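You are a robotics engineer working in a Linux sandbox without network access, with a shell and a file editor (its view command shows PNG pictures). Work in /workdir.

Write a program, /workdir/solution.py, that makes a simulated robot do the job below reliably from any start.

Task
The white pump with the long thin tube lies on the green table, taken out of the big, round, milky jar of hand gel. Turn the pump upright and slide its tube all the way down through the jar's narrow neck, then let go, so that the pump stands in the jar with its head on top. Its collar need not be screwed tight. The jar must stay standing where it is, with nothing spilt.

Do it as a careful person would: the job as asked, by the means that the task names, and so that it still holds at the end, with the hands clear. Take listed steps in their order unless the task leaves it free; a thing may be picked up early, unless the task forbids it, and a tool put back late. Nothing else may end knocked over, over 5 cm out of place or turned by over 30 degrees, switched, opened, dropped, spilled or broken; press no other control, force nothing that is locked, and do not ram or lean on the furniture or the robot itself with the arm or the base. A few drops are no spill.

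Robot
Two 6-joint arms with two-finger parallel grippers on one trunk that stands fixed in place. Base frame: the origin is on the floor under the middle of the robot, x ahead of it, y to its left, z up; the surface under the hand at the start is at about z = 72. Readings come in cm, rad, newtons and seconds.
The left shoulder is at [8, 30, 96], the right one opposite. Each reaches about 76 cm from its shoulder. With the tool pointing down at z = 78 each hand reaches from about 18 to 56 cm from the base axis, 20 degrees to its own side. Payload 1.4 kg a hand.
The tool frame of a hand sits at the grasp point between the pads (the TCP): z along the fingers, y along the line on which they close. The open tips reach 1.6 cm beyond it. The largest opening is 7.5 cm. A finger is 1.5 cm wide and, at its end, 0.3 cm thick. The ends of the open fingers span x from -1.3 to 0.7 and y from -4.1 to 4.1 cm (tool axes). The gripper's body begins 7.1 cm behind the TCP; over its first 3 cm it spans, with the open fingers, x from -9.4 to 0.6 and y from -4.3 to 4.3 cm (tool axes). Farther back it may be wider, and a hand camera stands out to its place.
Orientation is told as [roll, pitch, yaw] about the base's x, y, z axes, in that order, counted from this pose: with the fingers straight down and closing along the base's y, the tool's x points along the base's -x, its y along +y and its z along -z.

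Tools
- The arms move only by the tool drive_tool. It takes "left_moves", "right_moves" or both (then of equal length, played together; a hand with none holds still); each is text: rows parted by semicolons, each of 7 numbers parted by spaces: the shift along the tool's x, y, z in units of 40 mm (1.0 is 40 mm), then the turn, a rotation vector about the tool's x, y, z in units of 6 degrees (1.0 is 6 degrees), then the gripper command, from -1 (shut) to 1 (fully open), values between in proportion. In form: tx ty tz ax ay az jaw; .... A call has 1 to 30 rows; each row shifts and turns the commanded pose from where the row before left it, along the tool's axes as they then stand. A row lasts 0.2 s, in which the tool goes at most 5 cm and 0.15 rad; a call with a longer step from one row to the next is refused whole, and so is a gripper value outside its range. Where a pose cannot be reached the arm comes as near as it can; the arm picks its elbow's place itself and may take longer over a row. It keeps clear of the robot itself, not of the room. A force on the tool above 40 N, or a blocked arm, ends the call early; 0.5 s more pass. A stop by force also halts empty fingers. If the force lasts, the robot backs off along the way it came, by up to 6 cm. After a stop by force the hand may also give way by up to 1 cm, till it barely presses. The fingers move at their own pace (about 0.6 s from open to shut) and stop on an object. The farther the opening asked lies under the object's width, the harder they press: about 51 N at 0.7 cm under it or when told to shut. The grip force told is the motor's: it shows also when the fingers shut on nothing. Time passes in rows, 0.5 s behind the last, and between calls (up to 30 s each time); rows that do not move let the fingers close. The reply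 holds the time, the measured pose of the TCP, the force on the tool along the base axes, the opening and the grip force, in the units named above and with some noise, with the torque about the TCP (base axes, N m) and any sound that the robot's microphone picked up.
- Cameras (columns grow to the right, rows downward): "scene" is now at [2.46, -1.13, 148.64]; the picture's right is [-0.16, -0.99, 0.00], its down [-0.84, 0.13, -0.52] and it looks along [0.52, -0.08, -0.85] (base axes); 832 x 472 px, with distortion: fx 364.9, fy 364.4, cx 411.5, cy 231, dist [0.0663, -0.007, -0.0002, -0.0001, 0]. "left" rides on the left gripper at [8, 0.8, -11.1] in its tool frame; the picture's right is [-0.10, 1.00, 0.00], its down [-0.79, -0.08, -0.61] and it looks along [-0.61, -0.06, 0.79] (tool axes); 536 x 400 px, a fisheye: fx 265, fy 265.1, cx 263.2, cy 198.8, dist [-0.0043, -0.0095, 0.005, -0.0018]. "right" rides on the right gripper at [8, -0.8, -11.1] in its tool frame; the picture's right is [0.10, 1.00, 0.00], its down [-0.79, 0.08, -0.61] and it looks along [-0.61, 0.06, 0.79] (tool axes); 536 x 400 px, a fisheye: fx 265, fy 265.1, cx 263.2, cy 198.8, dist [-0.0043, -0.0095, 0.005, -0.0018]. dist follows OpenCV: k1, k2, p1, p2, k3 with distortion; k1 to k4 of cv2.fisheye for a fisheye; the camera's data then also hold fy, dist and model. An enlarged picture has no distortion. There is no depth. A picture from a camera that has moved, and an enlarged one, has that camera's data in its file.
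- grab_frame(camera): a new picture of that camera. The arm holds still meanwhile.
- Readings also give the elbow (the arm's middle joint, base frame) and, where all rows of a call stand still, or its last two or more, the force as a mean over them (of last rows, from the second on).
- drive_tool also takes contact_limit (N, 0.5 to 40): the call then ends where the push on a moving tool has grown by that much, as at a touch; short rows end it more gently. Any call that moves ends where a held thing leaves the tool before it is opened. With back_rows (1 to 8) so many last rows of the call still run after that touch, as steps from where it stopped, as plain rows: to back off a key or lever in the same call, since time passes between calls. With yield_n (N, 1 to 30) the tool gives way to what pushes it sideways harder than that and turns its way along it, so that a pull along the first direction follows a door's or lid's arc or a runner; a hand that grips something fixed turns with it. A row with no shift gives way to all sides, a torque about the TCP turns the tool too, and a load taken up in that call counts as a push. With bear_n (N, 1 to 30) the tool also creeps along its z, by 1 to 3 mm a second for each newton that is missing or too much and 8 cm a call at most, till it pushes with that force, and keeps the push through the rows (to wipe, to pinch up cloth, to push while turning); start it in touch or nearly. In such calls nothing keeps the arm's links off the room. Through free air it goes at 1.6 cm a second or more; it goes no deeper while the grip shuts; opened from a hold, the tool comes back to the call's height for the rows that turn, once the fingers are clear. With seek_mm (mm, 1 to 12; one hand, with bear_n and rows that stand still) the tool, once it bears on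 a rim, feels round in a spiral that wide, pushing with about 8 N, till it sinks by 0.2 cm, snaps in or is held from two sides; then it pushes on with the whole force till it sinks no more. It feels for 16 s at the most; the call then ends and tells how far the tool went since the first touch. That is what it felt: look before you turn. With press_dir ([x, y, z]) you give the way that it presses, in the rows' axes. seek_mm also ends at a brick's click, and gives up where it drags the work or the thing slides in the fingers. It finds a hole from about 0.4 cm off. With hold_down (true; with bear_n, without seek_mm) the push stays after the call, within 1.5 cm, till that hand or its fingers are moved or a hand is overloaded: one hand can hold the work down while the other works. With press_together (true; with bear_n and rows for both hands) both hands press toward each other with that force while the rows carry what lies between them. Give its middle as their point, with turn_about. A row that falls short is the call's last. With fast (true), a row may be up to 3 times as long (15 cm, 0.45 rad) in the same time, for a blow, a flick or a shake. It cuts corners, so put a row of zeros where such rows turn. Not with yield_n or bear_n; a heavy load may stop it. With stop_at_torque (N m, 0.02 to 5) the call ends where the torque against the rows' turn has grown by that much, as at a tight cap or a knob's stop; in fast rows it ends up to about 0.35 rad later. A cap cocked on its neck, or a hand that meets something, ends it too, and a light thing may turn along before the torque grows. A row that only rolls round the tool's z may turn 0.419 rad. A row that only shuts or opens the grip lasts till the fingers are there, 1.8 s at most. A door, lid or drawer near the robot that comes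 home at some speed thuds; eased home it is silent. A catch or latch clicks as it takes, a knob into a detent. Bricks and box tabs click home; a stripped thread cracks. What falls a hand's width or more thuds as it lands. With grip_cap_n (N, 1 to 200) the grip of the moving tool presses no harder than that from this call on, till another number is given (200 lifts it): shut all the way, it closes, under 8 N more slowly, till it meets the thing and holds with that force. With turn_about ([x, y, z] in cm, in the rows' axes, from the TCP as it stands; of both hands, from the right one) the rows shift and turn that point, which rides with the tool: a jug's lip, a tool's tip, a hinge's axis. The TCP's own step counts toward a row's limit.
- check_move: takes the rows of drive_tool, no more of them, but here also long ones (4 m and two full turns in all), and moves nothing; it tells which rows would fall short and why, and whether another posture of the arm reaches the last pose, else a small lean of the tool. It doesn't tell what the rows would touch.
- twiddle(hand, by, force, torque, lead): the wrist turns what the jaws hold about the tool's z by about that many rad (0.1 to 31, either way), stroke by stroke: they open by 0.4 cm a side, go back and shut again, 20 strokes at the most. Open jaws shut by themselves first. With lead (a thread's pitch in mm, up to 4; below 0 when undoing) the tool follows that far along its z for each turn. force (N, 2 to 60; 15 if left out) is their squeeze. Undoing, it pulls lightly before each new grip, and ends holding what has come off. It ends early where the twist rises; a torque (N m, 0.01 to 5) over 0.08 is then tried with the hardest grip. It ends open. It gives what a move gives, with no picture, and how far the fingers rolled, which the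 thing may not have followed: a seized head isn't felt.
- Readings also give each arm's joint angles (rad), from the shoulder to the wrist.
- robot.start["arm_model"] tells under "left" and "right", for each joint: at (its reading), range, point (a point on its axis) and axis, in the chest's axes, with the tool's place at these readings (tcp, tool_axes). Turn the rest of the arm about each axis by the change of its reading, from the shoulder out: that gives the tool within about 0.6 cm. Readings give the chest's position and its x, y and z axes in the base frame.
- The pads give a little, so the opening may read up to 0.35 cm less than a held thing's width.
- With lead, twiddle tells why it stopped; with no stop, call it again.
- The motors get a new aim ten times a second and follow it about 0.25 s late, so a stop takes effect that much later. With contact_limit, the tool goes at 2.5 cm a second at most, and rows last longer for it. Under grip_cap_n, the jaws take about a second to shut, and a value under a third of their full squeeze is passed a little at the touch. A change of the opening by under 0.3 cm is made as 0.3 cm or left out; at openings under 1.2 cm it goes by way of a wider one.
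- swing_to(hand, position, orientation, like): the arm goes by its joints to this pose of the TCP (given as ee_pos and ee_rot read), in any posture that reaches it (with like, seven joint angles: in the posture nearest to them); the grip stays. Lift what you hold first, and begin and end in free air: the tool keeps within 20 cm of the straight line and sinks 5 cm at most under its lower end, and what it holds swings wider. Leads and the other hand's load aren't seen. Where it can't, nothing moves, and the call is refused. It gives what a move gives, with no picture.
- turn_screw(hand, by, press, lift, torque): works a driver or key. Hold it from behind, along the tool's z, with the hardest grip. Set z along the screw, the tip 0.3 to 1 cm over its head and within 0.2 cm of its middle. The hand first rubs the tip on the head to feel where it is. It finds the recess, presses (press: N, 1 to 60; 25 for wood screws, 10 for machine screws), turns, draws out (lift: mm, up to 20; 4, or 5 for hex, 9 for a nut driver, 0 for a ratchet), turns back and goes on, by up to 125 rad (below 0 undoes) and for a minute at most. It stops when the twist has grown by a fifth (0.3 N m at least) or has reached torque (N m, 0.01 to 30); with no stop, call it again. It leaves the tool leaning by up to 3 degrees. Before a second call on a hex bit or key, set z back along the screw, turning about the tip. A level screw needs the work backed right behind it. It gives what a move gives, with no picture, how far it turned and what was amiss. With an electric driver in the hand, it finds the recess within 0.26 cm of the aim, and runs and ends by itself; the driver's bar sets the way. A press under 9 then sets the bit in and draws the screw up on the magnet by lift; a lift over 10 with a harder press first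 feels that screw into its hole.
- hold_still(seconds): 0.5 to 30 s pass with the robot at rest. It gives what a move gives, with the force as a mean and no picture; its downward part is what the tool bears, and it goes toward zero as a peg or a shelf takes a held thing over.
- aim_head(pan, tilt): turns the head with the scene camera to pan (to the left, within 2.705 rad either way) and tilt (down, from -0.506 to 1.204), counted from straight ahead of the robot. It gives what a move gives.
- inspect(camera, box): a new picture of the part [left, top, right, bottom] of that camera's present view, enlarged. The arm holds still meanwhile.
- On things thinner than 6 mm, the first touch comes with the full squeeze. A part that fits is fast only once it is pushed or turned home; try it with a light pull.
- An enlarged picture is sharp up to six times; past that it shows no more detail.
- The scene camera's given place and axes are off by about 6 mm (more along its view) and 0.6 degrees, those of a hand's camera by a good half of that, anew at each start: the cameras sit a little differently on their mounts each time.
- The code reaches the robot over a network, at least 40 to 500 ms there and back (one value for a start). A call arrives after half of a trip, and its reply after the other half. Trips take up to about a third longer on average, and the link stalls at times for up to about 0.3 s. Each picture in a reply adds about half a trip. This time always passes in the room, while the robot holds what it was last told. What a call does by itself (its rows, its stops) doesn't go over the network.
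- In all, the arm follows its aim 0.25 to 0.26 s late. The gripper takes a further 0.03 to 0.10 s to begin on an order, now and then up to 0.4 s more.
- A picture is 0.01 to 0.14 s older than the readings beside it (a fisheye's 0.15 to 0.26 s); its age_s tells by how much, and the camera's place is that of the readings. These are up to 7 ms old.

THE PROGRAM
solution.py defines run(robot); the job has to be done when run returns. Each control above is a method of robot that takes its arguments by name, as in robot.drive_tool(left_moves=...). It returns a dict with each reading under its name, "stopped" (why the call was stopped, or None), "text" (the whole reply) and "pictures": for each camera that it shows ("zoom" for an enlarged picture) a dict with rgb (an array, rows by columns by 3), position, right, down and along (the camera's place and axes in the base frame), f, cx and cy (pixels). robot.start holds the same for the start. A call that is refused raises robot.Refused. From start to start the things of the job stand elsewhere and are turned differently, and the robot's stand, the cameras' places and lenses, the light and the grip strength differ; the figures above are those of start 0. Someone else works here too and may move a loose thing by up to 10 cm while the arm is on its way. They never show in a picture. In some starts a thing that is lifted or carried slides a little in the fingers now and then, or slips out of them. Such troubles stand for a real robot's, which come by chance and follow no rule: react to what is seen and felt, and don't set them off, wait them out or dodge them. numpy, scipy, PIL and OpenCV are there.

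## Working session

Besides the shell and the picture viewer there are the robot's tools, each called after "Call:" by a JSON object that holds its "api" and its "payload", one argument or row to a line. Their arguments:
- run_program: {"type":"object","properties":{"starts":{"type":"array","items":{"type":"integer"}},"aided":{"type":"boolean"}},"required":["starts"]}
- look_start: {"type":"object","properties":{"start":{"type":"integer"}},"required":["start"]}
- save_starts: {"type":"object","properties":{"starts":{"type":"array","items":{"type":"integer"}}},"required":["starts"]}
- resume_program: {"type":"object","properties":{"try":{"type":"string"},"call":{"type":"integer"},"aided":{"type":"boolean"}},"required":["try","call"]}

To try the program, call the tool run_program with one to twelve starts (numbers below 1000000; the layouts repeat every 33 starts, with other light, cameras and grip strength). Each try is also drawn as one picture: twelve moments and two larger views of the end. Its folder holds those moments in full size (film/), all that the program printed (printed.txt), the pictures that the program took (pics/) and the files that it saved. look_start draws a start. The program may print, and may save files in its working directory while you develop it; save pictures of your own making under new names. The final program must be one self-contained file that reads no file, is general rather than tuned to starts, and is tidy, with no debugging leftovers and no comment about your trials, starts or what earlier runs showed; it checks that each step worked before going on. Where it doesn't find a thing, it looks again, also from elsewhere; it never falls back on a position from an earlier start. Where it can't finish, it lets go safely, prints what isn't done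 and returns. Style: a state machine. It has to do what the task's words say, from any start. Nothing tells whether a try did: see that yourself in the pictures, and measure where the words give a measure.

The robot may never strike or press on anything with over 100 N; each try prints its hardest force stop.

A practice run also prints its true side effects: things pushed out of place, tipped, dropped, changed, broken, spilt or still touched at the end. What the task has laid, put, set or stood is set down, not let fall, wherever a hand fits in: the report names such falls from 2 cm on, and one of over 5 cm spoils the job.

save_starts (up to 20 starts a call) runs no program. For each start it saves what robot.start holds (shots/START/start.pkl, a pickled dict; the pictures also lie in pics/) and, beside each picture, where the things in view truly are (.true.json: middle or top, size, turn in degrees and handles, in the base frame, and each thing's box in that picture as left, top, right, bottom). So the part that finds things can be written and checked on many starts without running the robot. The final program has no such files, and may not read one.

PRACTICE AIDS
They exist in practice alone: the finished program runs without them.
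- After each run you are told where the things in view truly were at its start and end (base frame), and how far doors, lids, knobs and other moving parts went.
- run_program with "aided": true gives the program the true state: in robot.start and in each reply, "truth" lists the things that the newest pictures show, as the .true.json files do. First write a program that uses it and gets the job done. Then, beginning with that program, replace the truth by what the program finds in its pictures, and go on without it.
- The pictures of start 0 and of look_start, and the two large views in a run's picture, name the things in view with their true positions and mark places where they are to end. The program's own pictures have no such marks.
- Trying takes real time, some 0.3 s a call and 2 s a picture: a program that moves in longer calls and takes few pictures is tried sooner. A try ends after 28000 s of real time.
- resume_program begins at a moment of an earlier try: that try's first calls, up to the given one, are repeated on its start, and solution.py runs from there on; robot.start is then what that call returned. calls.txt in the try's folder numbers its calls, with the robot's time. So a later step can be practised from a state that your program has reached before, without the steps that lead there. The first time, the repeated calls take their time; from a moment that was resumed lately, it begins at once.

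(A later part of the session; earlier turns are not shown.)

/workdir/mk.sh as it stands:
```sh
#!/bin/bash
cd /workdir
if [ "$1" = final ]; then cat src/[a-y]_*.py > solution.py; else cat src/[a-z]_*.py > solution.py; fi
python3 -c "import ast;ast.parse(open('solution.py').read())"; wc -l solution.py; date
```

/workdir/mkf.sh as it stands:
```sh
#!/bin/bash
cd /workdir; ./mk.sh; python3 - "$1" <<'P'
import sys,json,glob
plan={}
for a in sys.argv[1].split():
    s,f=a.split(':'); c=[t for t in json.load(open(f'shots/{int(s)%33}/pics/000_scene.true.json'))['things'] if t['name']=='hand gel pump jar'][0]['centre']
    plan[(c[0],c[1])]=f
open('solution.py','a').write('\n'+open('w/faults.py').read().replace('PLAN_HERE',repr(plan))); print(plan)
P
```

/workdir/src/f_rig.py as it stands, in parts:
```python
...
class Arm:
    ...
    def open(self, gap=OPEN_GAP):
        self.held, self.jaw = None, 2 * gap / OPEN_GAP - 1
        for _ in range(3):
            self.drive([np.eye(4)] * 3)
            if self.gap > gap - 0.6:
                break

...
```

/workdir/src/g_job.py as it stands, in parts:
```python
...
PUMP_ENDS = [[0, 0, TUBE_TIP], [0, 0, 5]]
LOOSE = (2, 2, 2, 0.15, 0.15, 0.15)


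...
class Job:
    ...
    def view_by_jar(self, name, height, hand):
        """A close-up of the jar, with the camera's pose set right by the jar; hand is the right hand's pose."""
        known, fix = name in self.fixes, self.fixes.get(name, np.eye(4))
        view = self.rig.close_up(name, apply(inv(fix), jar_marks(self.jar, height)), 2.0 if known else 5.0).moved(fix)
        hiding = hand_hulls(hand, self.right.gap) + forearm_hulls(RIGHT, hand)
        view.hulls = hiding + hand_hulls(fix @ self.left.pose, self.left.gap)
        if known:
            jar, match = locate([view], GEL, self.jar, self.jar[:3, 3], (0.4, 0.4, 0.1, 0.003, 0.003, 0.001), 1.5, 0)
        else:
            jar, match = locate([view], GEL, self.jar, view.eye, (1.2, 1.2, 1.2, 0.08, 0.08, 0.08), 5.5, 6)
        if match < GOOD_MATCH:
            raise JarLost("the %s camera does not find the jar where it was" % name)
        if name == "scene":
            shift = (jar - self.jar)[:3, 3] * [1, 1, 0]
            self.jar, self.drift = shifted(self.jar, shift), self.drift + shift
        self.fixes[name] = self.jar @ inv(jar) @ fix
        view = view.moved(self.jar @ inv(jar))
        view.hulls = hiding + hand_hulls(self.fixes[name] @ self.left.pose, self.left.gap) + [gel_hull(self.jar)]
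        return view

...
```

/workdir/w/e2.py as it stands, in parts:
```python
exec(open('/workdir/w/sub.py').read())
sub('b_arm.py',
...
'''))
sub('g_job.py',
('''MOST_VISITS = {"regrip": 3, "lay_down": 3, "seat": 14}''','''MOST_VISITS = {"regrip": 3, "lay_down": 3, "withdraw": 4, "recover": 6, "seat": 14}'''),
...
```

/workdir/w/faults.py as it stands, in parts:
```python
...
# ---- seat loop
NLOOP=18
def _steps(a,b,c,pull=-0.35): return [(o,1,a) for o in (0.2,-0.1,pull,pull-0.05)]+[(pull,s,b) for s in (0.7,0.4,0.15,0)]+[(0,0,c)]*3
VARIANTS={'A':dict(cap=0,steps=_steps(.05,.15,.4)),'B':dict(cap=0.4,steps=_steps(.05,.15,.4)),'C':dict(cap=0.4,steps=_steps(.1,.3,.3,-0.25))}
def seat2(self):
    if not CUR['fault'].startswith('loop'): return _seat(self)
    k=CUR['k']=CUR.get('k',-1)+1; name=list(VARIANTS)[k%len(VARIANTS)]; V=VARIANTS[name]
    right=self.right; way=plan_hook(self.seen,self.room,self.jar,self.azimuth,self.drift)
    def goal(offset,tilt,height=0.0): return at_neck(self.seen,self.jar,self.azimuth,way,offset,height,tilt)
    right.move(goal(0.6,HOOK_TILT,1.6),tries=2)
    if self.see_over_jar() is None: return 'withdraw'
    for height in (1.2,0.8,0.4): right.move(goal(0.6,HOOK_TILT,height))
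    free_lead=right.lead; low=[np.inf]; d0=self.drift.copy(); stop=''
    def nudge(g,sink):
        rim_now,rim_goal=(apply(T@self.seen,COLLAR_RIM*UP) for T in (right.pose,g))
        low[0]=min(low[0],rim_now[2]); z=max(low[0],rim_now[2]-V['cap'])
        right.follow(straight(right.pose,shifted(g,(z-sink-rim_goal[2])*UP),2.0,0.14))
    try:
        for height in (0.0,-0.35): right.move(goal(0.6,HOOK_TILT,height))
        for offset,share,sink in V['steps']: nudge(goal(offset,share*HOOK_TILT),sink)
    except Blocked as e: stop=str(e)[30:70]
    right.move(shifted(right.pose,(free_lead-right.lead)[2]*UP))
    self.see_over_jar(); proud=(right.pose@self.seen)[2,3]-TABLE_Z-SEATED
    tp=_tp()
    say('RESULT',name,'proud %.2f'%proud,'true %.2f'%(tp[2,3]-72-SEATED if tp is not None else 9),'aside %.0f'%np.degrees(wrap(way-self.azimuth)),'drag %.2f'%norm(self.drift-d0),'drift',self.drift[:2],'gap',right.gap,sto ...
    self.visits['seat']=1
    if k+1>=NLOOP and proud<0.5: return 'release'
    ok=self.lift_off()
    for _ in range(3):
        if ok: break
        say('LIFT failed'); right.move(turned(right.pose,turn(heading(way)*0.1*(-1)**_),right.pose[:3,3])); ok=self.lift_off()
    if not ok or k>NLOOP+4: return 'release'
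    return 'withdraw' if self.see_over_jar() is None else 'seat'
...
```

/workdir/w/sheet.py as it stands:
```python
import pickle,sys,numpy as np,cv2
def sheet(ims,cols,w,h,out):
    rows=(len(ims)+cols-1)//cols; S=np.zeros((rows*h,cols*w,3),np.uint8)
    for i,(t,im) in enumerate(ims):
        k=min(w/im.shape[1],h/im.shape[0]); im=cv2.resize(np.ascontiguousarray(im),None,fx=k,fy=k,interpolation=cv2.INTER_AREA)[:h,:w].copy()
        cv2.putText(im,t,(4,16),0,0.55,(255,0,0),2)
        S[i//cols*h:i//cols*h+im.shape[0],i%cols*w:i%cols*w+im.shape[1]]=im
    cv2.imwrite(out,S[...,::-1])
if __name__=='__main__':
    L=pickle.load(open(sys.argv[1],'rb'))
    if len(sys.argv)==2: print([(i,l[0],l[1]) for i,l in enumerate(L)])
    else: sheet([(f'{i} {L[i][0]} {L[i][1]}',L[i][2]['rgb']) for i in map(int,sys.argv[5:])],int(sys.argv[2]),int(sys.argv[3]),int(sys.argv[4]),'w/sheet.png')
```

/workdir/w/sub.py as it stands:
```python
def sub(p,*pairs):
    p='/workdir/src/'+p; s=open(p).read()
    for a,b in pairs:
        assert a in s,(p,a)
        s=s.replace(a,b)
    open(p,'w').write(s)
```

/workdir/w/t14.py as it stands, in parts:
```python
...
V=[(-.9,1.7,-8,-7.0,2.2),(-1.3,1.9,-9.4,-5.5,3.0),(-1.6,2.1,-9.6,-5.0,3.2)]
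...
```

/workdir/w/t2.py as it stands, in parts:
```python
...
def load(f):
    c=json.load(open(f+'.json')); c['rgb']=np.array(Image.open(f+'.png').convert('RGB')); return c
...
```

View /workdir/runs/024_start3/film.png

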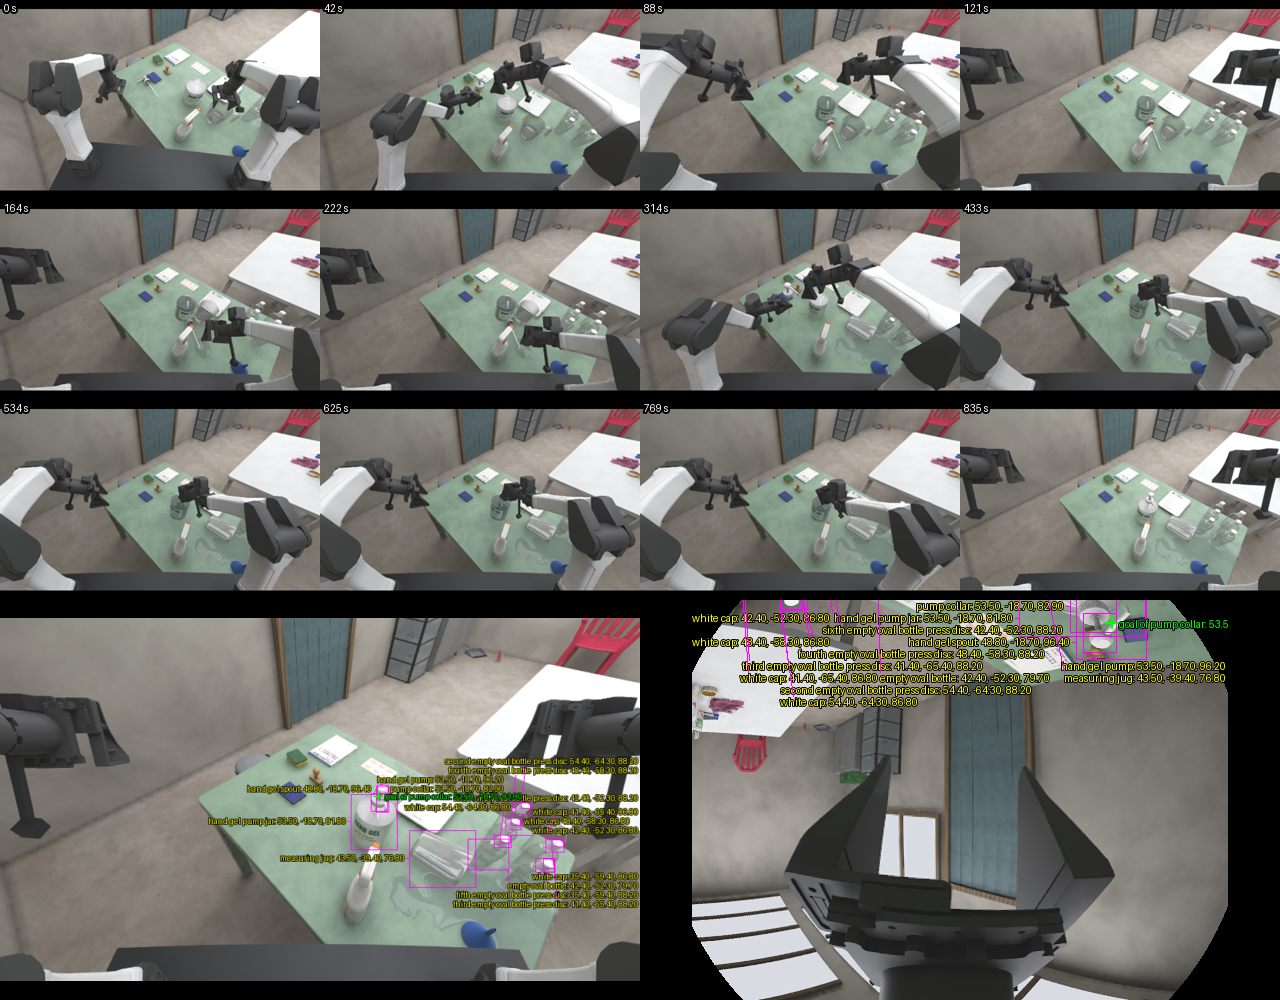

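```bash
cd /workdir && cat > w/t11.py <<'E'
exec(open('/workdir/w/dev.py').read())
for run in sys.argv[1:]:
    L=pickle.load(open(f'runs/{run}/log.pkl','rb')); first={}
    print(run)
    for i,e in enumerate(L):
        if e['who']=='see_over_jar' and e['tp'] is not None and i%4==0:
            out=''
            for k,v in enumerate(e['views']):
                first.setdefault(k,v)
                out+=' | cam%d d %s'%(k,v['position']-first[k]['position'])
            print(i,out,'ERR',e['T'][:3,3]-e['jar'][:3,3]-e['tp'][:3,3]+e['tj'],'m',round(L[i-2]['m'],2),round(L[i-1]['m'],2))
E
python3 w/t11.py 024_start5 024_start2 | head -48; sed -n '/^def locate/,$p' src/c_view.py
```

```text
024_start5
20  | cam0 d [0. 0. 0.] | cam1 d [0. 0. 0.] ERR [-0.   -0.09  0.06] m 0.72 0.62
32  | cam0 d [ 0.06 -0.06 -0.01] | cam1 d [-0.05  0.03  0.11] ERR [ 0.05 -0.1   0.09] m 0.73 0.59
44  | cam0 d [-0.04  0.03 -0.02] | cam1 d [ 0.21 -0.25  0.07] ERR [ 0.08 -0.15 -0.06] m 0.73 0.59
56  | cam0 d [-0.03  0.01 -0.03] | cam1 d [ 0.53 -0.68  0.04] ERR [ 0.05 -0.1  -0.1 ] m 0.73 0.63
68  | cam0 d [-0.23 -0.39 -0.15] | cam1 d [ 0.62 -0.55 -0.29] ERR [ 0.1  -0.2  -0.32] m 0.66 0.56
80  | cam0 d [-1.05 -0.3  -0.59] | cam1 d [ 0.71 -0.73 -0.41] ERR [ 0.06 -0.13 -0.47] m 0.68 0.58
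92  | cam0 d [-1.22 -0.25 -0.6 ] | cam1 d [ 0.82 -0.98 -0.36] ERR [ 0.15 -0.36 -0.59] m 0.7 0.58
104  | cam0 d [-1.28 -0.21 -0.67] | cam1 d [ 0.8  -1.   -0.38] ERR [ 0.03 -0.24 -0.5 ] m 0.7 0.58
116  | cam0 d [-1.28 -0.16 -0.58] | cam1 d [ 0.84 -1.05 -0.37] ERR [ 0.09 -0.16 -0.53] m 0.67 0.59
128  | cam0 d [-1.3  -0.19 -0.58] | cam1 d [ 0.84 -1.04 -0.39] ERR [ 0.1  -0.32 -0.54] m 0.69 0.59
140  | cam0 d [-1.27 -0.22 -0.59] | cam1 d [ 0.9  -1.12 -0.32] ERR [ 0.24 -0.43 -0.65] m 0.68 0.56
152  | cam0 d [-1.25 -0.24 -0.52] | cam1 d [ 0.94 -1.08 -0.25] ERR [ 0.16 -0.2  -0.5 ] m 0.67 0.6
164  | cam0 d [-1.17 -0.22 -0.4 ] | cam1 d [ 1.06 -1.11 -0.21] ERR [ 0.37 -0.54 -0.7 ] m 0.68 0.59
176  | cam0 d [-1.2  -0.24 -0.48] | cam1 d [ 0.99 -1.16 -0.2 ] ERR [ 0.35 -0.72 -0.76] m 0.67 0.57
188  | cam0 d [-1.14 -0.34 -0.42] | cam1 d [ 1.01 -1.17 -0.18] ERR [ 0.31 -0.46 -0.69] m 0.67 0.62
204  | cam0 d [-0.63 -0.11 -0.14] | cam1 d [ 0.81 -1.21 -0.06] ERR [ 0.11 -0.3  -0.37] m 0.67 0.65
024_start2
20  | cam0 d [0. 0. 0.] | cam1 d [0. 0. 0.] ERR [ 0.1  -0.05  0.06] m 0.64 0.65
32  | cam0 d [-0.01 -0.38 -0.03] | cam1 d [-0.22  0.41 -0.32] ERR [ 0.21 -0.09 -0.3 ] m 0.46 0.6
44  | cam0 d [-0.22 -0.97 -0.22] | cam1 d [-0.54  0.52 -0.59] ERR [ 0.27 -0.2  -0.45] m 0.52 0.62
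56  | cam0 d [-0.56 -1.38 -0.48] | cam1 d [-0.64  0.42 -0.69] ERR [ 0.35 -0.31 -0.51] m 0.54 0.62
68  | cam0 d [-0.38 -1.39 -0.32] | cam1 d [-0.64  0.44 -0.65] ERR [ 0.33 -0.23 -0.51] m 0.48 0.61
80  | cam0 d [-0.41 -1.39 -0.39] | cam1 d [-0.66  0.49 -0.7 ] ERR [ 0.3  -0.34 -0.48] m 0.52 0.61
92  | cam0 d [-0.43 -1.44 -0.37] | cam1 d [-0.7   0.51 -0.73] ERR [ 0.45 -0.39 -0.56] m 0.53 0.63
104  | cam0 d [-0.31 -1.42 -0.26] | cam1 d [-0.64  0.44 -0.68] ERR [ 0.32 -0.25 -0.51] m 0.48 0.61
116  | cam0 d [-0.28 -1.44 -0.24] | cam1 d [-0.62  0.43 -0.65] ERR [ 0.32 -0.26 -0.57] m 0.51 0.61
128  | cam0 d [-0.76 -1.28 -0.56] | cam1 d [-0.68  0.41 -0.76] ERR [ 0.31 -0.38 -0.43] m 0.53 0.61
140  | cam0 d [-1.23 -0.88 -0.92] | cam1 d [-0.65  0.43 -0.64] ERR [ 0.18 -0.19 -0.46] m 0.48 0.61
152  | cam0 d [-1.46 -0.63 -1.1 ] | cam1 d [-0.86  0.7  -0.62] ERR [ 0.12 -0.17 -0.37] m 0.51 0.61
164  | cam0 d [-1.28 -0.87 -1.02] | cam1 d [-0.69  0.41 -0.69] ERR [ 0.19 -0.18 -0.42] m 0.54 0.59
176  | cam0 d [-1.39 -0.74 -1.09] | cam1 d [-0.86  0.7  -0.66] ERR [ 0.17 -0.13 -0.41] m 0.49 0.59
188  | cam0 d [-1.5  -0.74 -1.13] | cam1 d [-1.05  0.87 -0.71] ERR [ 0.11 -0.22 -0.27] m 0.51 0.62
200  | cam0 d [-1.38 -0.64 -1.02] | cam1 d [-1.2   0.99 -0.8 ] ERR [ 0.11 -0.2  -0.31] m 0.55 0.65
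def locate(views, drums, expected, pivot, spread, distance, lean, lean_step=3.0):
    """Searches within distance cm and lean degrees of the expected pose; gives the pose and its agreement."""
    steps = np.arange(-int(lean / lean_step), int(lean / lean_step) + 1) * lean_step
    middle = apply(expected, [0, 0, (drums[0][1] + drums[-1][2]) / 2])
    ray = unit(middle - views[0].eye)
    near = len(views) == 1 and norm(middle - views[0].eye) < 20 * distance
    trials = []
    for a, b in ((a, b) for a in steps for b in steps if np.hypot(a, b) <= lean + 0.5):
        T = turned(expected, turn(expected[:3, :2] @ rad([a, b])), middle)
        for depth in (-0.5, 0, 0.5) if near else (0,):
            score, found = best_shift(views, drums, shifted(T, depth * distance * ray), distance)
            trials.append((score - 0.02 * (a * a + b * b) / (lean * lean + 1), found))
    trials.sort(key=lambda trial: -trial[0])
    fits = [refine(views, drums, T, expected, pivot, spread) for T in [T for _, T in trials[:5]] + [expected]]
    scores = [agreement(views, drums, T) for T in fits]
    return fits[int(np.argmax(scores))], max(scores)
```

```bash
cd /workdir && python3 - <<'E'
exec(open('w/sub.py').read())
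sub('g_job.py',
('(0.4, 0.4, 0.1, 0.003, 0.003, 0.001), 1.5, 0)','ON_TABLE, 1.5, 0)'),
('LOOSE = (2, 2, 2, 0.15, 0.15, 0.15)\n','LOOSE, ON_TABLE = (2, 2, 2, 0.15, 0.15, 0.15), (0.4, 0.4, 0.001, 0.0001, 0.0001, 0.0001)\n'))
s=open('/workdir/w/faults.py').read()
s=s.replace("for height in (0.0,-0.35): right","for height in (0.0,V.get('deep',-0.35)): right")
s=s.replace("'C':dict(cap=0.4,steps=_steps(.1,.3,.3,-0.25))","'C':dict(cap=0.4,deep=-0.8,steps=_steps(.05,.2,.3))")
s=s.replace("NLOOP=18","NLOOP=15")
open('/workdir/w/faults.py','w').write(s)
E
sed -n '/^def refine/,/^def locate/p' src/c_view.py; ./mkf.sh "3:loop 29:loop 5:loop 2:loop"
```

```text
def refine(views, drums, start, expected, pivot, spread, reaches=(3, 3, 2, 2, 1.5, 1.5, 1.2, 1.2)):
    """Pulls the outline onto the edges of all views.

    spread holds the standard deviations of the shift and of the turn about pivot from the expected pose.
    """
    T, stiffness = start, np.diag(1 / np.asarray(spread, float) ** 2)
    anchor = apply(inv(expected), pivot)
    for reach in reaches:
        centre = apply(T, anchor)
        H = stiffness.copy()
        g = -stiffness @ np.r_[centre - pivot, turn_vector(T[:3, :3] @ expected[:3, :3].T)]
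        for view in views:
            points, uv, normals, parts = outline(view, drums, T)
            if len(points) < 10:
                continue
            offset, belief = nearest_edges(view, uv, normals, reach)
            pull = np.stack([((view.project(points + 0.01 * e) - uv) * normals).sum(1) / 0.01 for e in np.eye(3)], 1)
            J = np.c_[pull, np.cross(points - centre, pull), offset]
            weight = belief / (1.5 * reach) ** 2
            # Shading changes how wide the thin tube looks, so its width is left free.
            outward = unit(apply(inv(T), points) * [1, 1, 0]) @ T[:3, :3].T
            swell = (pull * outward).sum(1) * (np.array(drums)[parts, 0] < 0.3)
            coupling = J.T @ (swell * weight)
            normal = J.T @ (J * weight[:, None]) - np.outer(coupling, coupling) / (swell ** 2 @ weight + 0.08 ** -2)
            H += normal[:6, :6]
            g += normal[:6, 6]
        step = np.linalg.solve(H, g)
        T = shifted(turned(T, turn(step[3:]), centre), step[:3])
    return T


def match_map(view, drums, T, distance):
    """How well the outline matches when slid over the picture, with the pixel shift per cm of travel."""
    points, uv, normals, _ = outline(view, drums, T, spacing=7.0)
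    middle = points.mean(0) if len(points) else T[:3, 3]
    scale = view.pixels_per_cm(middle)
    span, loose = int(min(distance * scale, 150)) + 1, int(np.clip(0.12 * scale, 1, 3)) * 2 + 1
    total = np.zeros((2 * span + 1, 2 * span + 1), np.float32)
    directions = np.round(np.arctan2(normals[:, 1], normals[:, 0]) * 16 / np.pi).astype(int) % 16
    for (u, v), direction in zip(np.round(uv).astype(int), directions):
        u0, v0 = max(u - span, 0), max(v - span, 0)
        patch = view.edge_map(direction, loose)[v0:v + span + 1, u0:u + span + 1]
        total[v0 - v + span:v0 - v + span + patch.shape[0], u0 - u + span:u0 - u + span + patch.shape[1]] += patch
    rates = (view.project(middle + 0.1 * np.eye(3)) - view.project(middle)).T / 0.1
    return total, len(points), rates


def best_shift(views, drums, T, distance):
    """The shift of the body, up to about distance, that matches all views best: (match, pose)."""
    maps = [match_map(view, drums, T, distance) for view in views]
    total, _, rates = max(maps, key=lambda m: m[1])
    span = len(total) // 2
    peaks = np.flatnonzero(total == cv2.dilate(total, np.ones((5, 5))))
    rows, columns = np.unravel_index(peaks[np.argsort(-total.ravel()[peaks])[:12]], total.shape)
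    shifts = np.c_[columns - span, rows - span] @ np.linalg.pinv(rates).T
    if len(views) > 1:
        ray = unit(np.cross(rates[0], rates[1]))
        shifts = (shifts[:, None] + np.arange(-distance, distance, 0.07)[:, None] * ray).reshape(-1, 3)
    score = sum(ndimage.map_coordinates(m, (shifts @ r.T + len(m) // 2).T[::-1], order=1) for m, _, r in maps)
    score = score / (sum(m[1] for m in maps) + 10) - 0.03 * (norm(shifts, axis=1) / distance) ** 2
    return float(score.max()), shifted(T, shifts[score.argmax()])


def locate(views, drums, expected, pivot, spread, distance, lean, lean_step=3.0):
1601 solution.py
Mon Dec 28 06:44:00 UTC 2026
{(55.6, -18.2): 'loop', (52.7, -4.7): 'loop', (59.8, -8.1): 'loop', (57.9, -1.8): 'loop'}
```

Call:
{"api": "run_program", "payload": {
  "starts": [29,5,2],
  "aided": true
}}

```text
start 29: the program ran to its end; ended at 488 s after 465 calls; force stops 0; side effects: gel jar was pushed out of place; picture: runs/025_start29/film.png
truly, at the start (base frame, cm): pump collar middle [67.2, 11.4, 75.9], turned 78.0 degrees; hand gel pump jar middle [52.7, -4.7, 81.8], turned -142.0 degrees; measuring jug middle [47.4, -33.2, 79.2], turned -105.0 degrees; spray bottle trigger middle [37.9, -13.9, 94.5], turned to -0.0 degrees (shut 0.0, open 20.0); spray bottle middle [35.4, -11.3, 85.5], turned 135.0 degrees; funnel middle [27.6, -43.1, 76.4], turned 165.0 degrees; sixth empty oval bottle press disc middle [49.5, -52.3, 88.2], turned to 0.0 degrees (shut 0.0, open 22.0); white cap middle [49.5, -52.3, 86.8], turned 65.0 degrees; empty oval bottle middle [49.5, -52.3, 79.7], turned 65.0 degrees; white cap middle [42.4, -59.4, 86.8], turned 58.0 degrees; empty oval bottle middle [42.4, -59.4, 79.7], turned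 58.0 degrees; fourth empty oval bottle press disc middle [55.5, -58.3, 88.2], turned to 0.0 degrees (shut 0.0, open 22.0); white cap middle [55.5, -58.3, 86.8], turned 51.0 degrees; empty oval bottle middle [55.5, -58.3, 79.7], turned 51.0 degrees; white cap middle [48.4, -65.4, 86.8], turned 44.0 degrees; empty oval bottle middle [48.4, -65.4, 79.7], turned 44.0 degrees
truly, at the end (base frame, cm): pump collar middle [48.1, -8.3, 82.9], turned 164.0 degrees; hand gel pump jar middle [48.0, -8.3, 81.8], turned -137.0 degrees; sixth empty oval bottle press disc middle [49.5, -52.3, 88.2], turned to 0.0 degrees (shut 0.0, open 22.0); white cap middle [49.5, -52.3, 86.8], turned 65.0 degrees; spray bottle trigger middle [37.9, -14.1, 94.5], turned to -0.0 degrees (shut 0.0, open 20.0); fifth empty oval bottle press disc middle [42.4, -59.4, 88.2], turned to -0.0 degrees (shut 0.0, open 22.0); white cap middle [42.4, -59.4, 86.8], turned 58.0 degrees; fourth empty oval bottle press disc middle [55.5, -58.3, 88.2], turned to 0.0 degrees (shut 0.0, open 22.0); hand gel pump middle [48.1, -8.3, 96.2], slid to -0.0 (shut 0.0, open 2.5); white cap middle [55.5, -58.3, 86.8], turned 51.0 degrees; third empty oval bottle press disc middle [48.4, -65.4, 88.2], turned to 0.0 degrees (shut 0.0, open 22.0); measuring jug middle [47.4, -33.2, 79.2], turned -105.0 degrees; white cap middle [48.4, -65.4, 86.8], turned 44.0 degrees; empty oval bottle middle [49.5, -52.3, 79.7], turned 65.0 degrees; hand gel spout middle [49.3, -3.8, 96.4], turned to 0.3 degrees (shut -180.0, open 180.0); empty oval bottle middle [42.4, -59.4, 79.7], turned 58.0 degrees
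truly, parts that move: spray bottle trigger turns from 0 (shut) to 20 (open) degrees: -0 at the start, -0 to -0 on the way, -0 at the end; sixth empty oval bottle press disc turns from 0 (shut) to 22 (open) degrees: 0 at the start, 0 to 0 on the way, 0 at the end; fourth empty oval bottle press disc turns from 0 (shut) to 22 (open) degrees: 0 at the start, 0 to 0 on the way, 0 at the end; fifth empty oval bottle press disc turns from 0 (shut) to 22 (open) degrees: -0 at the start, -0 to -0 on the way, -0 at the end; third empty oval bottle press disc turns from 0 (shut) to 22 (open) degrees: 0 at the start, 0 to 0 on the way, 0 at the end; hand gel spout turns from -180 (shut) to 180 (open) degrees: -0 at the start, -0 to 0.4 on the way, 0.3 at the end; hand gel pump slides from 0 (shut) to 25 (open) mm: -0 at the start, -0 to -0 on the way, -0 at the end
FAULT loop
Done: the pump stands in the jar.
survey pick offer take hover aim lower seat seat seat seat seat seat seat seat seat seat seat seat seat seat seat release check

start 5: the program ran to its end; ended at 439 s after 467 calls; force stops 1, the hardest at 40 N; side effects: gel jar was pushed out of place; picture: runs/025_start5/film.png
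truly, at the start (base frame, cm): pump collar middle [67.5, 11.7, 75.9], turned 78.0 degrees; hand gel pump jar middle [59.8, -8.1, 81.8], turned -81.0 degrees; measuring jug middle [47.4, -33.2, 79.2], turned -105.0 degrees; spray bottle trigger middle [37.9, -13.9, 94.5], turned to -0.0 degrees (shut 0.0, open 20.0); spray bottle middle [35.4, -11.3, 85.5], turned 135.0 degrees; funnel middle [27.6, -43.1, 76.4], turned 165.0 degrees; sixth empty oval bottle press disc middle [49.5, -52.3, 88.2], turned to 0.0 degrees (shut 0.0, open 22.0); white cap middle [49.5, -52.3, 86.8], turned 65.0 degrees; empty oval bottle middle [49.5, -52.3, 79.7], turned 65.0 degrees; fifth empty oval bottle press disc middle [42.4, -59.4, 88.2], turned to -0.0 degrees (shut 0.0, open 22.0); white cap middle [42.4, -59.4, 86.8], turned 58.0 degrees; empty oval bottle middle [42.4, -59.4, 79.7], turned 58.0 degrees; fourth empty oval bottle press disc middle [55.5, -58.3, 88.2], turned to 0.0 degrees (shut 0.0, open 22.0); white cap middle [55.5, -58.3, 86.8], turned 51.0 degrees; empty oval bottle middle [55.5, -58.3, 79.7], turned 51.0 degrees; third empty oval bottle press disc middle [48.4, -65.4, 88.2], turned to 0.0 degrees (shut 0.0, open 22.0)
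truly, at the end (base frame, cm): pump collar middle [53.7, -9.4, 82.9], turned 131.0 degrees; hand gel pump jar middle [53.7, -9.4, 81.8], turned -83.0 degrees; sixth empty oval bottle press disc middle [49.5, -52.3, 88.2], turned to 0.0 degrees (shut 0.0, open 22.0); white cap middle [49.5, -52.3, 86.8], turned 65.0 degrees; spray bottle trigger middle [37.9, -13.9, 94.5], turned to -0.0 degrees (shut 0.0, open 20.0); fifth empty oval bottle press disc middle [42.4, -59.4, 88.2], turned to -0.0 degrees (shut 0.0, open 22.0); white cap middle [42.4, -59.4, 86.8], turned 58.0 degrees; fourth empty oval bottle press disc middle [55.5, -58.3, 88.2], turned to 0.0 degrees (shut 0.0, open 22.0); white cap middle [55.5, -58.3, 86.8], turned 51.0 degrees; hand gel pump middle [53.7, -9.4, 96.2], slid to -0.0 (shut 0.0, open 2.5); third empty oval bottle press disc middle [48.4, -65.4, 88.2], turned to 0.0 degrees (shut 0.0, open 22.0); measuring jug middle [47.4, -33.2, 79.2], turned -105.0 degrees; white cap middle [48.4, -65.4, 86.8], turned 44.0 degrees; empty oval bottle middle [49.5, -52.3, 79.7], turned 65.0 degrees; empty oval bottle middle [42.4, -59.4, 79.7], turned 58.0 degrees; hand gel spout middle [57.2, -6.3, 96.4], turned to 0.0 degrees (shut -180.0, open 180.0)
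truly, parts that move: spray bottle trigger turns from 0 (shut) to 20 (open) degrees: -0 at the start, -0 to -0 on the way, -0 at the end; sixth empty oval bottle press disc turns from 0 (shut) to 22 (open) degrees: 0 at the start, 0 to 0 on the way, 0 at the end; fifth empty oval bottle press disc turns from 0 (shut) to 22 (open) degrees: -0 at the start, -0 to -0 on the way, -0 at the end; fourth empty oval bottle press disc turns from 0 (shut) to 22 (open) degrees: 0 at the start, 0 to 0 on the way, 0 at the end; third empty oval bottle press disc turns from 0 (shut) to 22 (open) degrees: 0 at the start, 0 to 0 on the way, 0 at the end; second empty oval bottle press disc turns from 0 (shut) to 22 (open) degrees: -0 at the start, -0 to -0 on the way, -0 at the end; hand gel spout turns from -180 (shut) to 180 (open) degrees: -0 at the start, -0 to -0 on the way, 0 at the end; hand gel pump slides from 0 (shut) to 25 (open) mm: -0 at the start, -0 to -0 on the way, -0 at the end
FAULT loop
Done: the pump stands in the jar.
survey pick offer take hover aim lower seat seat seat seat seat seat seat seat seat seat seat seat seat seat seat release check

start 2: the program ran to its end; ended at 445 s after 489 calls; force stops 1, the hardest at 40 N; side effects: gel jar was pushed out of place; picture: runs/025_start2/film.png
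truly, at the start (base frame, cm): pump collar middle [60.4, 11.8, 75.9], turned 77.0 degrees; hand gel pump jar middle [57.9, -1.8, 81.8], turned -127.0 degrees; measuring jug middle [40.3, -33.2, 79.2], turned -105.0 degrees; sixth empty oval bottle press disc middle [42.4, -52.3, 88.2], turned to 0.0 degrees (shut 0.0, open 22.0); white cap middle [42.4, -52.3, 86.8], turned 65.0 degrees; spray bottle middle [28.3, -11.3, 85.5], turned 135.0 degrees; empty oval bottle middle [42.4, -52.3, 79.7], turned 65.0 degrees; funnel middle [20.5, -43.1, 76.4], turned 165.0 degrees; fourth empty oval bottle press disc middle [48.4, -58.3, 88.2], turned to 0.0 degrees (shut 0.0, open 22.0); white cap middle [48.4, -58.3, 86.8], turned 51.0 degrees; empty oval bottle middle [35.4, -59.4, 79.7], turned 58.0 degrees; empty oval bottle middle [48.4, -58.3, 79.7], turned 51.0 degrees; kitchen scale middle [66.5, -43.8, 72.9], turned 45.0 degrees; hand gel spout middle [69.4, 22.3, 72.8], turned to -0.0 degrees (shut -180.0, open 180.0); empty oval bottle middle [41.4, -65.4, 79.7], turned 44.0 degrees; second empty oval bottle press disc middle [54.4, -64.3, 88.2], turned to -0.0 degrees (shut 0.0, open 22.0)
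truly, at the end (base frame, cm): pump collar middle [52.1, -4.1, 82.9], turned 115.0 degrees; hand gel pump jar middle [52.1, -4.1, 81.8], turned -131.0 degrees; sixth empty oval bottle press disc middle [42.4, -52.3, 88.2], turned to 0.0 degrees (shut 0.0, open 22.0); white cap middle [42.4, -52.3, 86.8], turned 65.0 degrees; fifth empty oval bottle press disc middle [35.4, -59.4, 88.2], turned to -0.0 degrees (shut 0.0, open 22.0); fourth empty oval bottle press disc middle [48.4, -58.3, 88.2], turned to 0.0 degrees (shut 0.0, open 22.0); white cap middle [35.4, -59.4, 86.8], turned 58.0 degrees; white cap middle [48.4, -58.3, 86.8], turned 51.0 degrees; third empty oval bottle press disc middle [41.4, -65.4, 88.2], turned to 0.0 degrees (shut 0.0, open 22.0); white cap middle [41.4, -65.4, 86.8], turned 44.0 degrees; measuring jug middle [40.3, -33.2, 79.2], turned -105.0 degrees; second empty oval bottle press disc middle [54.4, -64.3, 88.2], turned to -0.0 degrees (shut 0.0, open 22.0); empty oval bottle middle [42.4, -52.3, 79.7], turned 65.0 degrees; white cap middle [54.4, -64.3, 86.8], turned 37.0 degrees
truly, parts that move: sixth empty oval bottle press disc turns from 0 (shut) to 22 (open) degrees: 0 at the start, 0 to 0 on the way, 0 at the end; fourth empty oval bottle press disc turns from 0 (shut) to 22 (open) degrees: 0 at the start, 0 to 0 on the way, 0 at the end; hand gel spout turns from -180 (shut) to 180 (open) degrees: -0 at the start, -0.1 to -0 on the way, -0.1 at the end; second empty oval bottle press disc turns from 0 (shut) to 22 (open) degrees: -0 at the start, -0 to -0 on the way, -0 at the end; fifth empty oval bottle press disc turns from 0 (shut) to 22 (open) degrees: -0 at the start, -0 to -0 on the way, -0 at the end; third empty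 oval bottle press disc turns from 0 (shut) to 22 (open) degrees: 0 at the start, 0 to 0 on the way, 0 at the end; hand gel pump slides from 0 (shut) to 25 (open) mm: -0 at the start, -0 to -0 on the way, -0 at the end; spray bottle trigger turns from 0 (shut) to 20 (open) degrees: -0 at the start, -0 to -0 on the way, -0 at the end
FAULT loop
Done: the pump stands in the jar.
survey pick offer take hover aim lower seat seat seat seat seat seat seat seat seat seat seat seat seat seat seat release check
```

```bash
cd /workdir && grep "RESULT\|LIFT" runs/025*/dbg.txt | cut -c10-120 | sed 's/dbg.txt:RESULT//'
```

```text
start2/ A proud 0.73 true 0.99 aside 0 drag 0.12 drift [ 0.1  -0.12] gap 4.55 
start2/ B proud -0.00 true 0.20 aside 0 drag 0.09 drift [-0.   -0.17] gap 4.55 
start2/dbg.txt:LIFT failed
start2/dbg.txt:LIFT failed
start2/ C proud -0.06 true -0.00 aside 0 drag 0.82 drift [-0.87 -0.48] gap 4.55 
start2/dbg.txt:LIFT failed
start2/dbg.txt:LIFT failed
start2/ A proud 0.20 true 0.40 aside 0 drag 0.19 drift [-0.78 -0.4 ] gap 4.55 
start2/ B proud 0.19 true 0.40 aside 0 drag 0.18 drift [-1.23 -0.54] gap 4.55 
start2/ C proud 0.78 true 1.08 aside 0 drag 0.26 drift [-1.89 -0.82] gap 4.55 
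start2/ A proud 0.25 true 0.60 aside 0 drag 0.28 drift [-2.01 -1.06] gap 4.55 
start2/ B proud -0.06 true 0.00 aside 45 drag 0.58 drift [-2.57 -1.41] gap 4.58  the force on the
start2/dbg.txt:LIFT failed
start2/ C proud -0.04 true 0.00 aside 45 drag 0.38 drift [-2.74 -1.44] gap 4.58 
start2/ A proud 0.29 true 0.50 aside 45 drag 0.08 drift [-2.8 -1.6] gap 4.55 
start2/ B proud -0.26 true 0.10 aside 45 drag 0.24 drift [-3.34 -1.65] gap 4.55 
start2/dbg.txt:LIFT failed
start2/dbg.txt:LIFT failed
start2/ C proud -0.06 true 0.00 aside 45 drag 0.45 drift [-4.38 -1.96] gap 4.55 
start2/ A proud 0.06 true 0.40 aside 45 drag 0.06 drift [-4.43 -1.99] gap 4.55 
start2/ B proud -0.08 true 0.00 aside 45 drag 0.37 drift [-5.31 -2.22] gap 4.55 
start2/ C proud -0.06 true -0.00 aside 45 drag 0.40 drift [-5.85 -2.36] gap 4.55 
start29/ A proud 0.20 true 0.10 aside 0 drag 0.56 drift [-0.23 -0.51] gap 4.58 
start29/ B proud -0.03 true 0.00 aside 0 drag 0.42 drift [-0.65 -0.63] gap 4.58 
start29/ C proud 0.07 true 0.00 aside 0 drag 0.58 drift [-1.21 -1.2 ] gap 4.58 
start29/ A proud 0.03 true 0.00 aside 0 drag 0.57 drift [-1.88 -1.68] gap 4.58 
start29/ B proud 0.08 true 0.00 aside 0 drag 0.54 drift [-2.22 -2.11] gap 4.6 
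start29/ C proud 0.08 true 0.00 aside 0 drag 0.61 drift [-2.74 -2.56] gap 4.6 
start29/ A proud -0.05 true 0.00 aside 135 drag 0.11 drift [-2.98 -2.81] gap 4.6 
start29/ B proud 0.07 true 0.10 aside 135 drag 0.10 drift [-3.07 -3.  ] gap 4.6 
start29/ C proud 0.16 true -0.00 aside -90 drag 0.54 drift [-3.49 -3.34] gap 4.6 
start29/ A proud 0.02 true 0.10 aside -135 drag 0.32 drift [-4.08 -3.41] gap 4.6 
start29/ B proud 0.12 true 0.10 aside -135 drag 0.11 drift [-4.14 -3.58] gap 4.58 
start29/ C proud 0.01 true 0.18 aside -135 drag 0.28 drift [-4.24 -3.42] gap 4.58 
start29/ A proud 0.13 true -0.00 aside -135 drag 0.20 drift [-4.27 -3.5 ] gap 4.55 
start29/ B proud 0.06 true 0.18 aside -135 drag 0.11 drift [-4.51 -3.59] gap 4.52 
start29/ C proud 0.10 true 0.09 aside -135 drag 0.02 drift [-4.54 -3.61] gap 4.52 
start5/ A proud -0.34 true -0.00 aside 0 drag 0.42 drift [-0.4  -0.11] gap 4.56 
start5/dbg.txt:LIFT failed
start5/ B proud -0.32 true 0.00 aside 0 drag 0.69 drift [-1.11 -0.23] gap 4.56 
start5/dbg.txt:LIFT failed
start5/ C proud -0.40 true -0.00 aside 0 drag 0.80 drift [-2.56 -0.7 ] gap 4.54  the force on the
start5/ A proud 0.55 true 0.99 aside 0 drag 0.34 drift [-2.98 -0.95] gap 4.54 
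start5/ B proud 0.71 true 1.19 aside 0 drag 0.38 drift [-3.28 -1.18] gap 4.54 
start5/ C proud 0.51 true 1.08 aside 0 drag 0.44 drift [-3.71 -1.28] gap 4.54 
start5/ A proud 0.34 true 1.09 aside 0 drag 0.01 drift [-3.72 -1.3 ] gap 4.54 
start5/ B proud 0.46 true 1.07 aside 0 drag 0.23 drift [-3.95 -1.35] gap 4.54 
start5/ C proud 0.65 true 1.38 aside 0 drag 0.02 drift [-3.95 -1.33] gap 4.54 
start5/ A proud 0.38 true 1.07 aside 0 drag 0.12 drift [-4.08 -1.34] gap 4.54 
start5/ B proud 0.14 true 0.98 aside 0 drag 0.12 drift [-4.21 -1.36] gap 4.54 
start5/ C proud 0.21 true 0.97 aside 0 drag 0.58 drift [-4.77 -1.46] gap 4.54 
start5/ A proud 0.25 true 0.97 aside 0 drag 0.40 drift [-5.19 -1.52] gap 4.54 
start5/ B proud -0.43 true 0.17 aside -180 drag 0.27 drift [-5.06 -1.26] gap 4.56 
start5/ C proud -0.20 true 0.38 aside 0 drag 0.83 drift [-5.93 -1.25] gap 4.54 
```

```bash
cd /workdir && python3 w/t11.py 025_start5 | head -20; cat w/crop.py; python3 w/crop.py 025_start5 32 92 140
```

```text
025_start5
20  | cam0 d [0. 0. 0.] | cam1 d [0. 0. 0.] ERR [ 0.18 -0.12 -0.6 ] m 0.72 0.64
32  | cam0 d [ 0.01 -0.   -0.  ] | cam1 d [ 0.   -0.   -0.01] ERR [ 0.09 -0.17 -0.34] m 0.72 0.63
44  | cam0 d [-0. -0. -0.] | cam1 d [ 0.06  0.15 -0.03] ERR [ 0.14 -0.11 -0.42] m 0.61 0.53
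56  | cam0 d [-0. -0. -0.] | cam1 d [ 0.07  0.18 -0.02] ERR [ 0.23 -0.25 -0.43] m 0.64 0.56
68  | cam0 d [ 0. -0.  0.] | cam1 d [ 0.09  0.17 -0.01] ERR [ 0.36 -0.24 -0.48] m 0.63 0.56
80  | cam0 d [ 0. -0.  0.] | cam1 d [ 0.06  0.18 -0.01] ERR [ 0.38 -0.42 -0.61] m 0.62 0.58
92  | cam0 d [ 0. -0.  0.] | cam1 d [ 0.06  0.18 -0.  ] ERR [ 0.36 -0.42 -0.62] m 0.63 0.57
104  | cam0 d [ 0. -0.  0.] | cam1 d [ 0.09  0.17 -0.  ] ERR [ 0.53 -0.66 -0.74] m 0.62 0.54
116  | cam0 d [ 0. -0.  0.] | cam1 d [ 0.09  0.18 -0.  ] ERR [ 0.37 -0.5  -0.66] m 0.61 0.56
128  | cam0 d [ 0.01 -0.    0.  ] | cam1 d [ 0.06  0.19 -0.01] ERR [ 0.36 -0.6  -0.66] m 0.63 0.55
140  | cam0 d [ 0.01 -0.    0.  ] | cam1 d [ 0.05  0.18 -0.01] ERR [ 0.35 -0.55 -0.72] m 0.59 0.53
152  | cam0 d [ 0.01 -0.    0.  ] | cam1 d [ 0.04  0.19 -0.01] ERR [ 0.25 -0.28 -0.57] m 0.61 0.54
# usage: crop.py run idx... -> w/out.png: neck close-ups with found overlay
exec(open('/workdir/w/dev.py').read())
run=sys.argv[1]; L=pickle.load(open(f'/workdir/runs/{run}/log.pkl','rb'))
ims=[]
for a in sys.argv[2:]:
    e=L[int(a)]
    for d in e['views']:
        v=View(d,d['hulls']); c=e['jar'][:3,3]+19.6*UP; uv=v.project(c); h=6*v.pixels_per_cm(c); k=250/h
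        M=np.array([[k,0,250-k*uv[0]],[0,k,250-k*uv[1]]])
        im=cv2.warpAffine(v.rgb.astype(np.uint8),M,(500,500),flags=cv2.INTER_CUBIC)
        if '-n' not in run:
            for u,w in outline(v,e['drums'],e['T'])[1]@M[:,:2].T+M[:,2]: cv2.circle(im,(int(u),int(w)),1,(255,0,0),-1)
            side=np.cross(UP,unit((c-v.eye)*[1,1,0]))
            for z in (16,17,18,19,19.6):
                for r in (-4,-3,3,4):
                    u,w=M@np.r_[v.project(e['jar'][:3,3]+z*UP+r*side),1]; cv2.circle(im,(int(u),int(w)),1,(0,0,255),-1)
        ims.append((f"{a} {e['who']} {e['m']:.2f}",im))
sheet(ims,min(len(ims),3),500,500,'/workdir/w/out.png')
```

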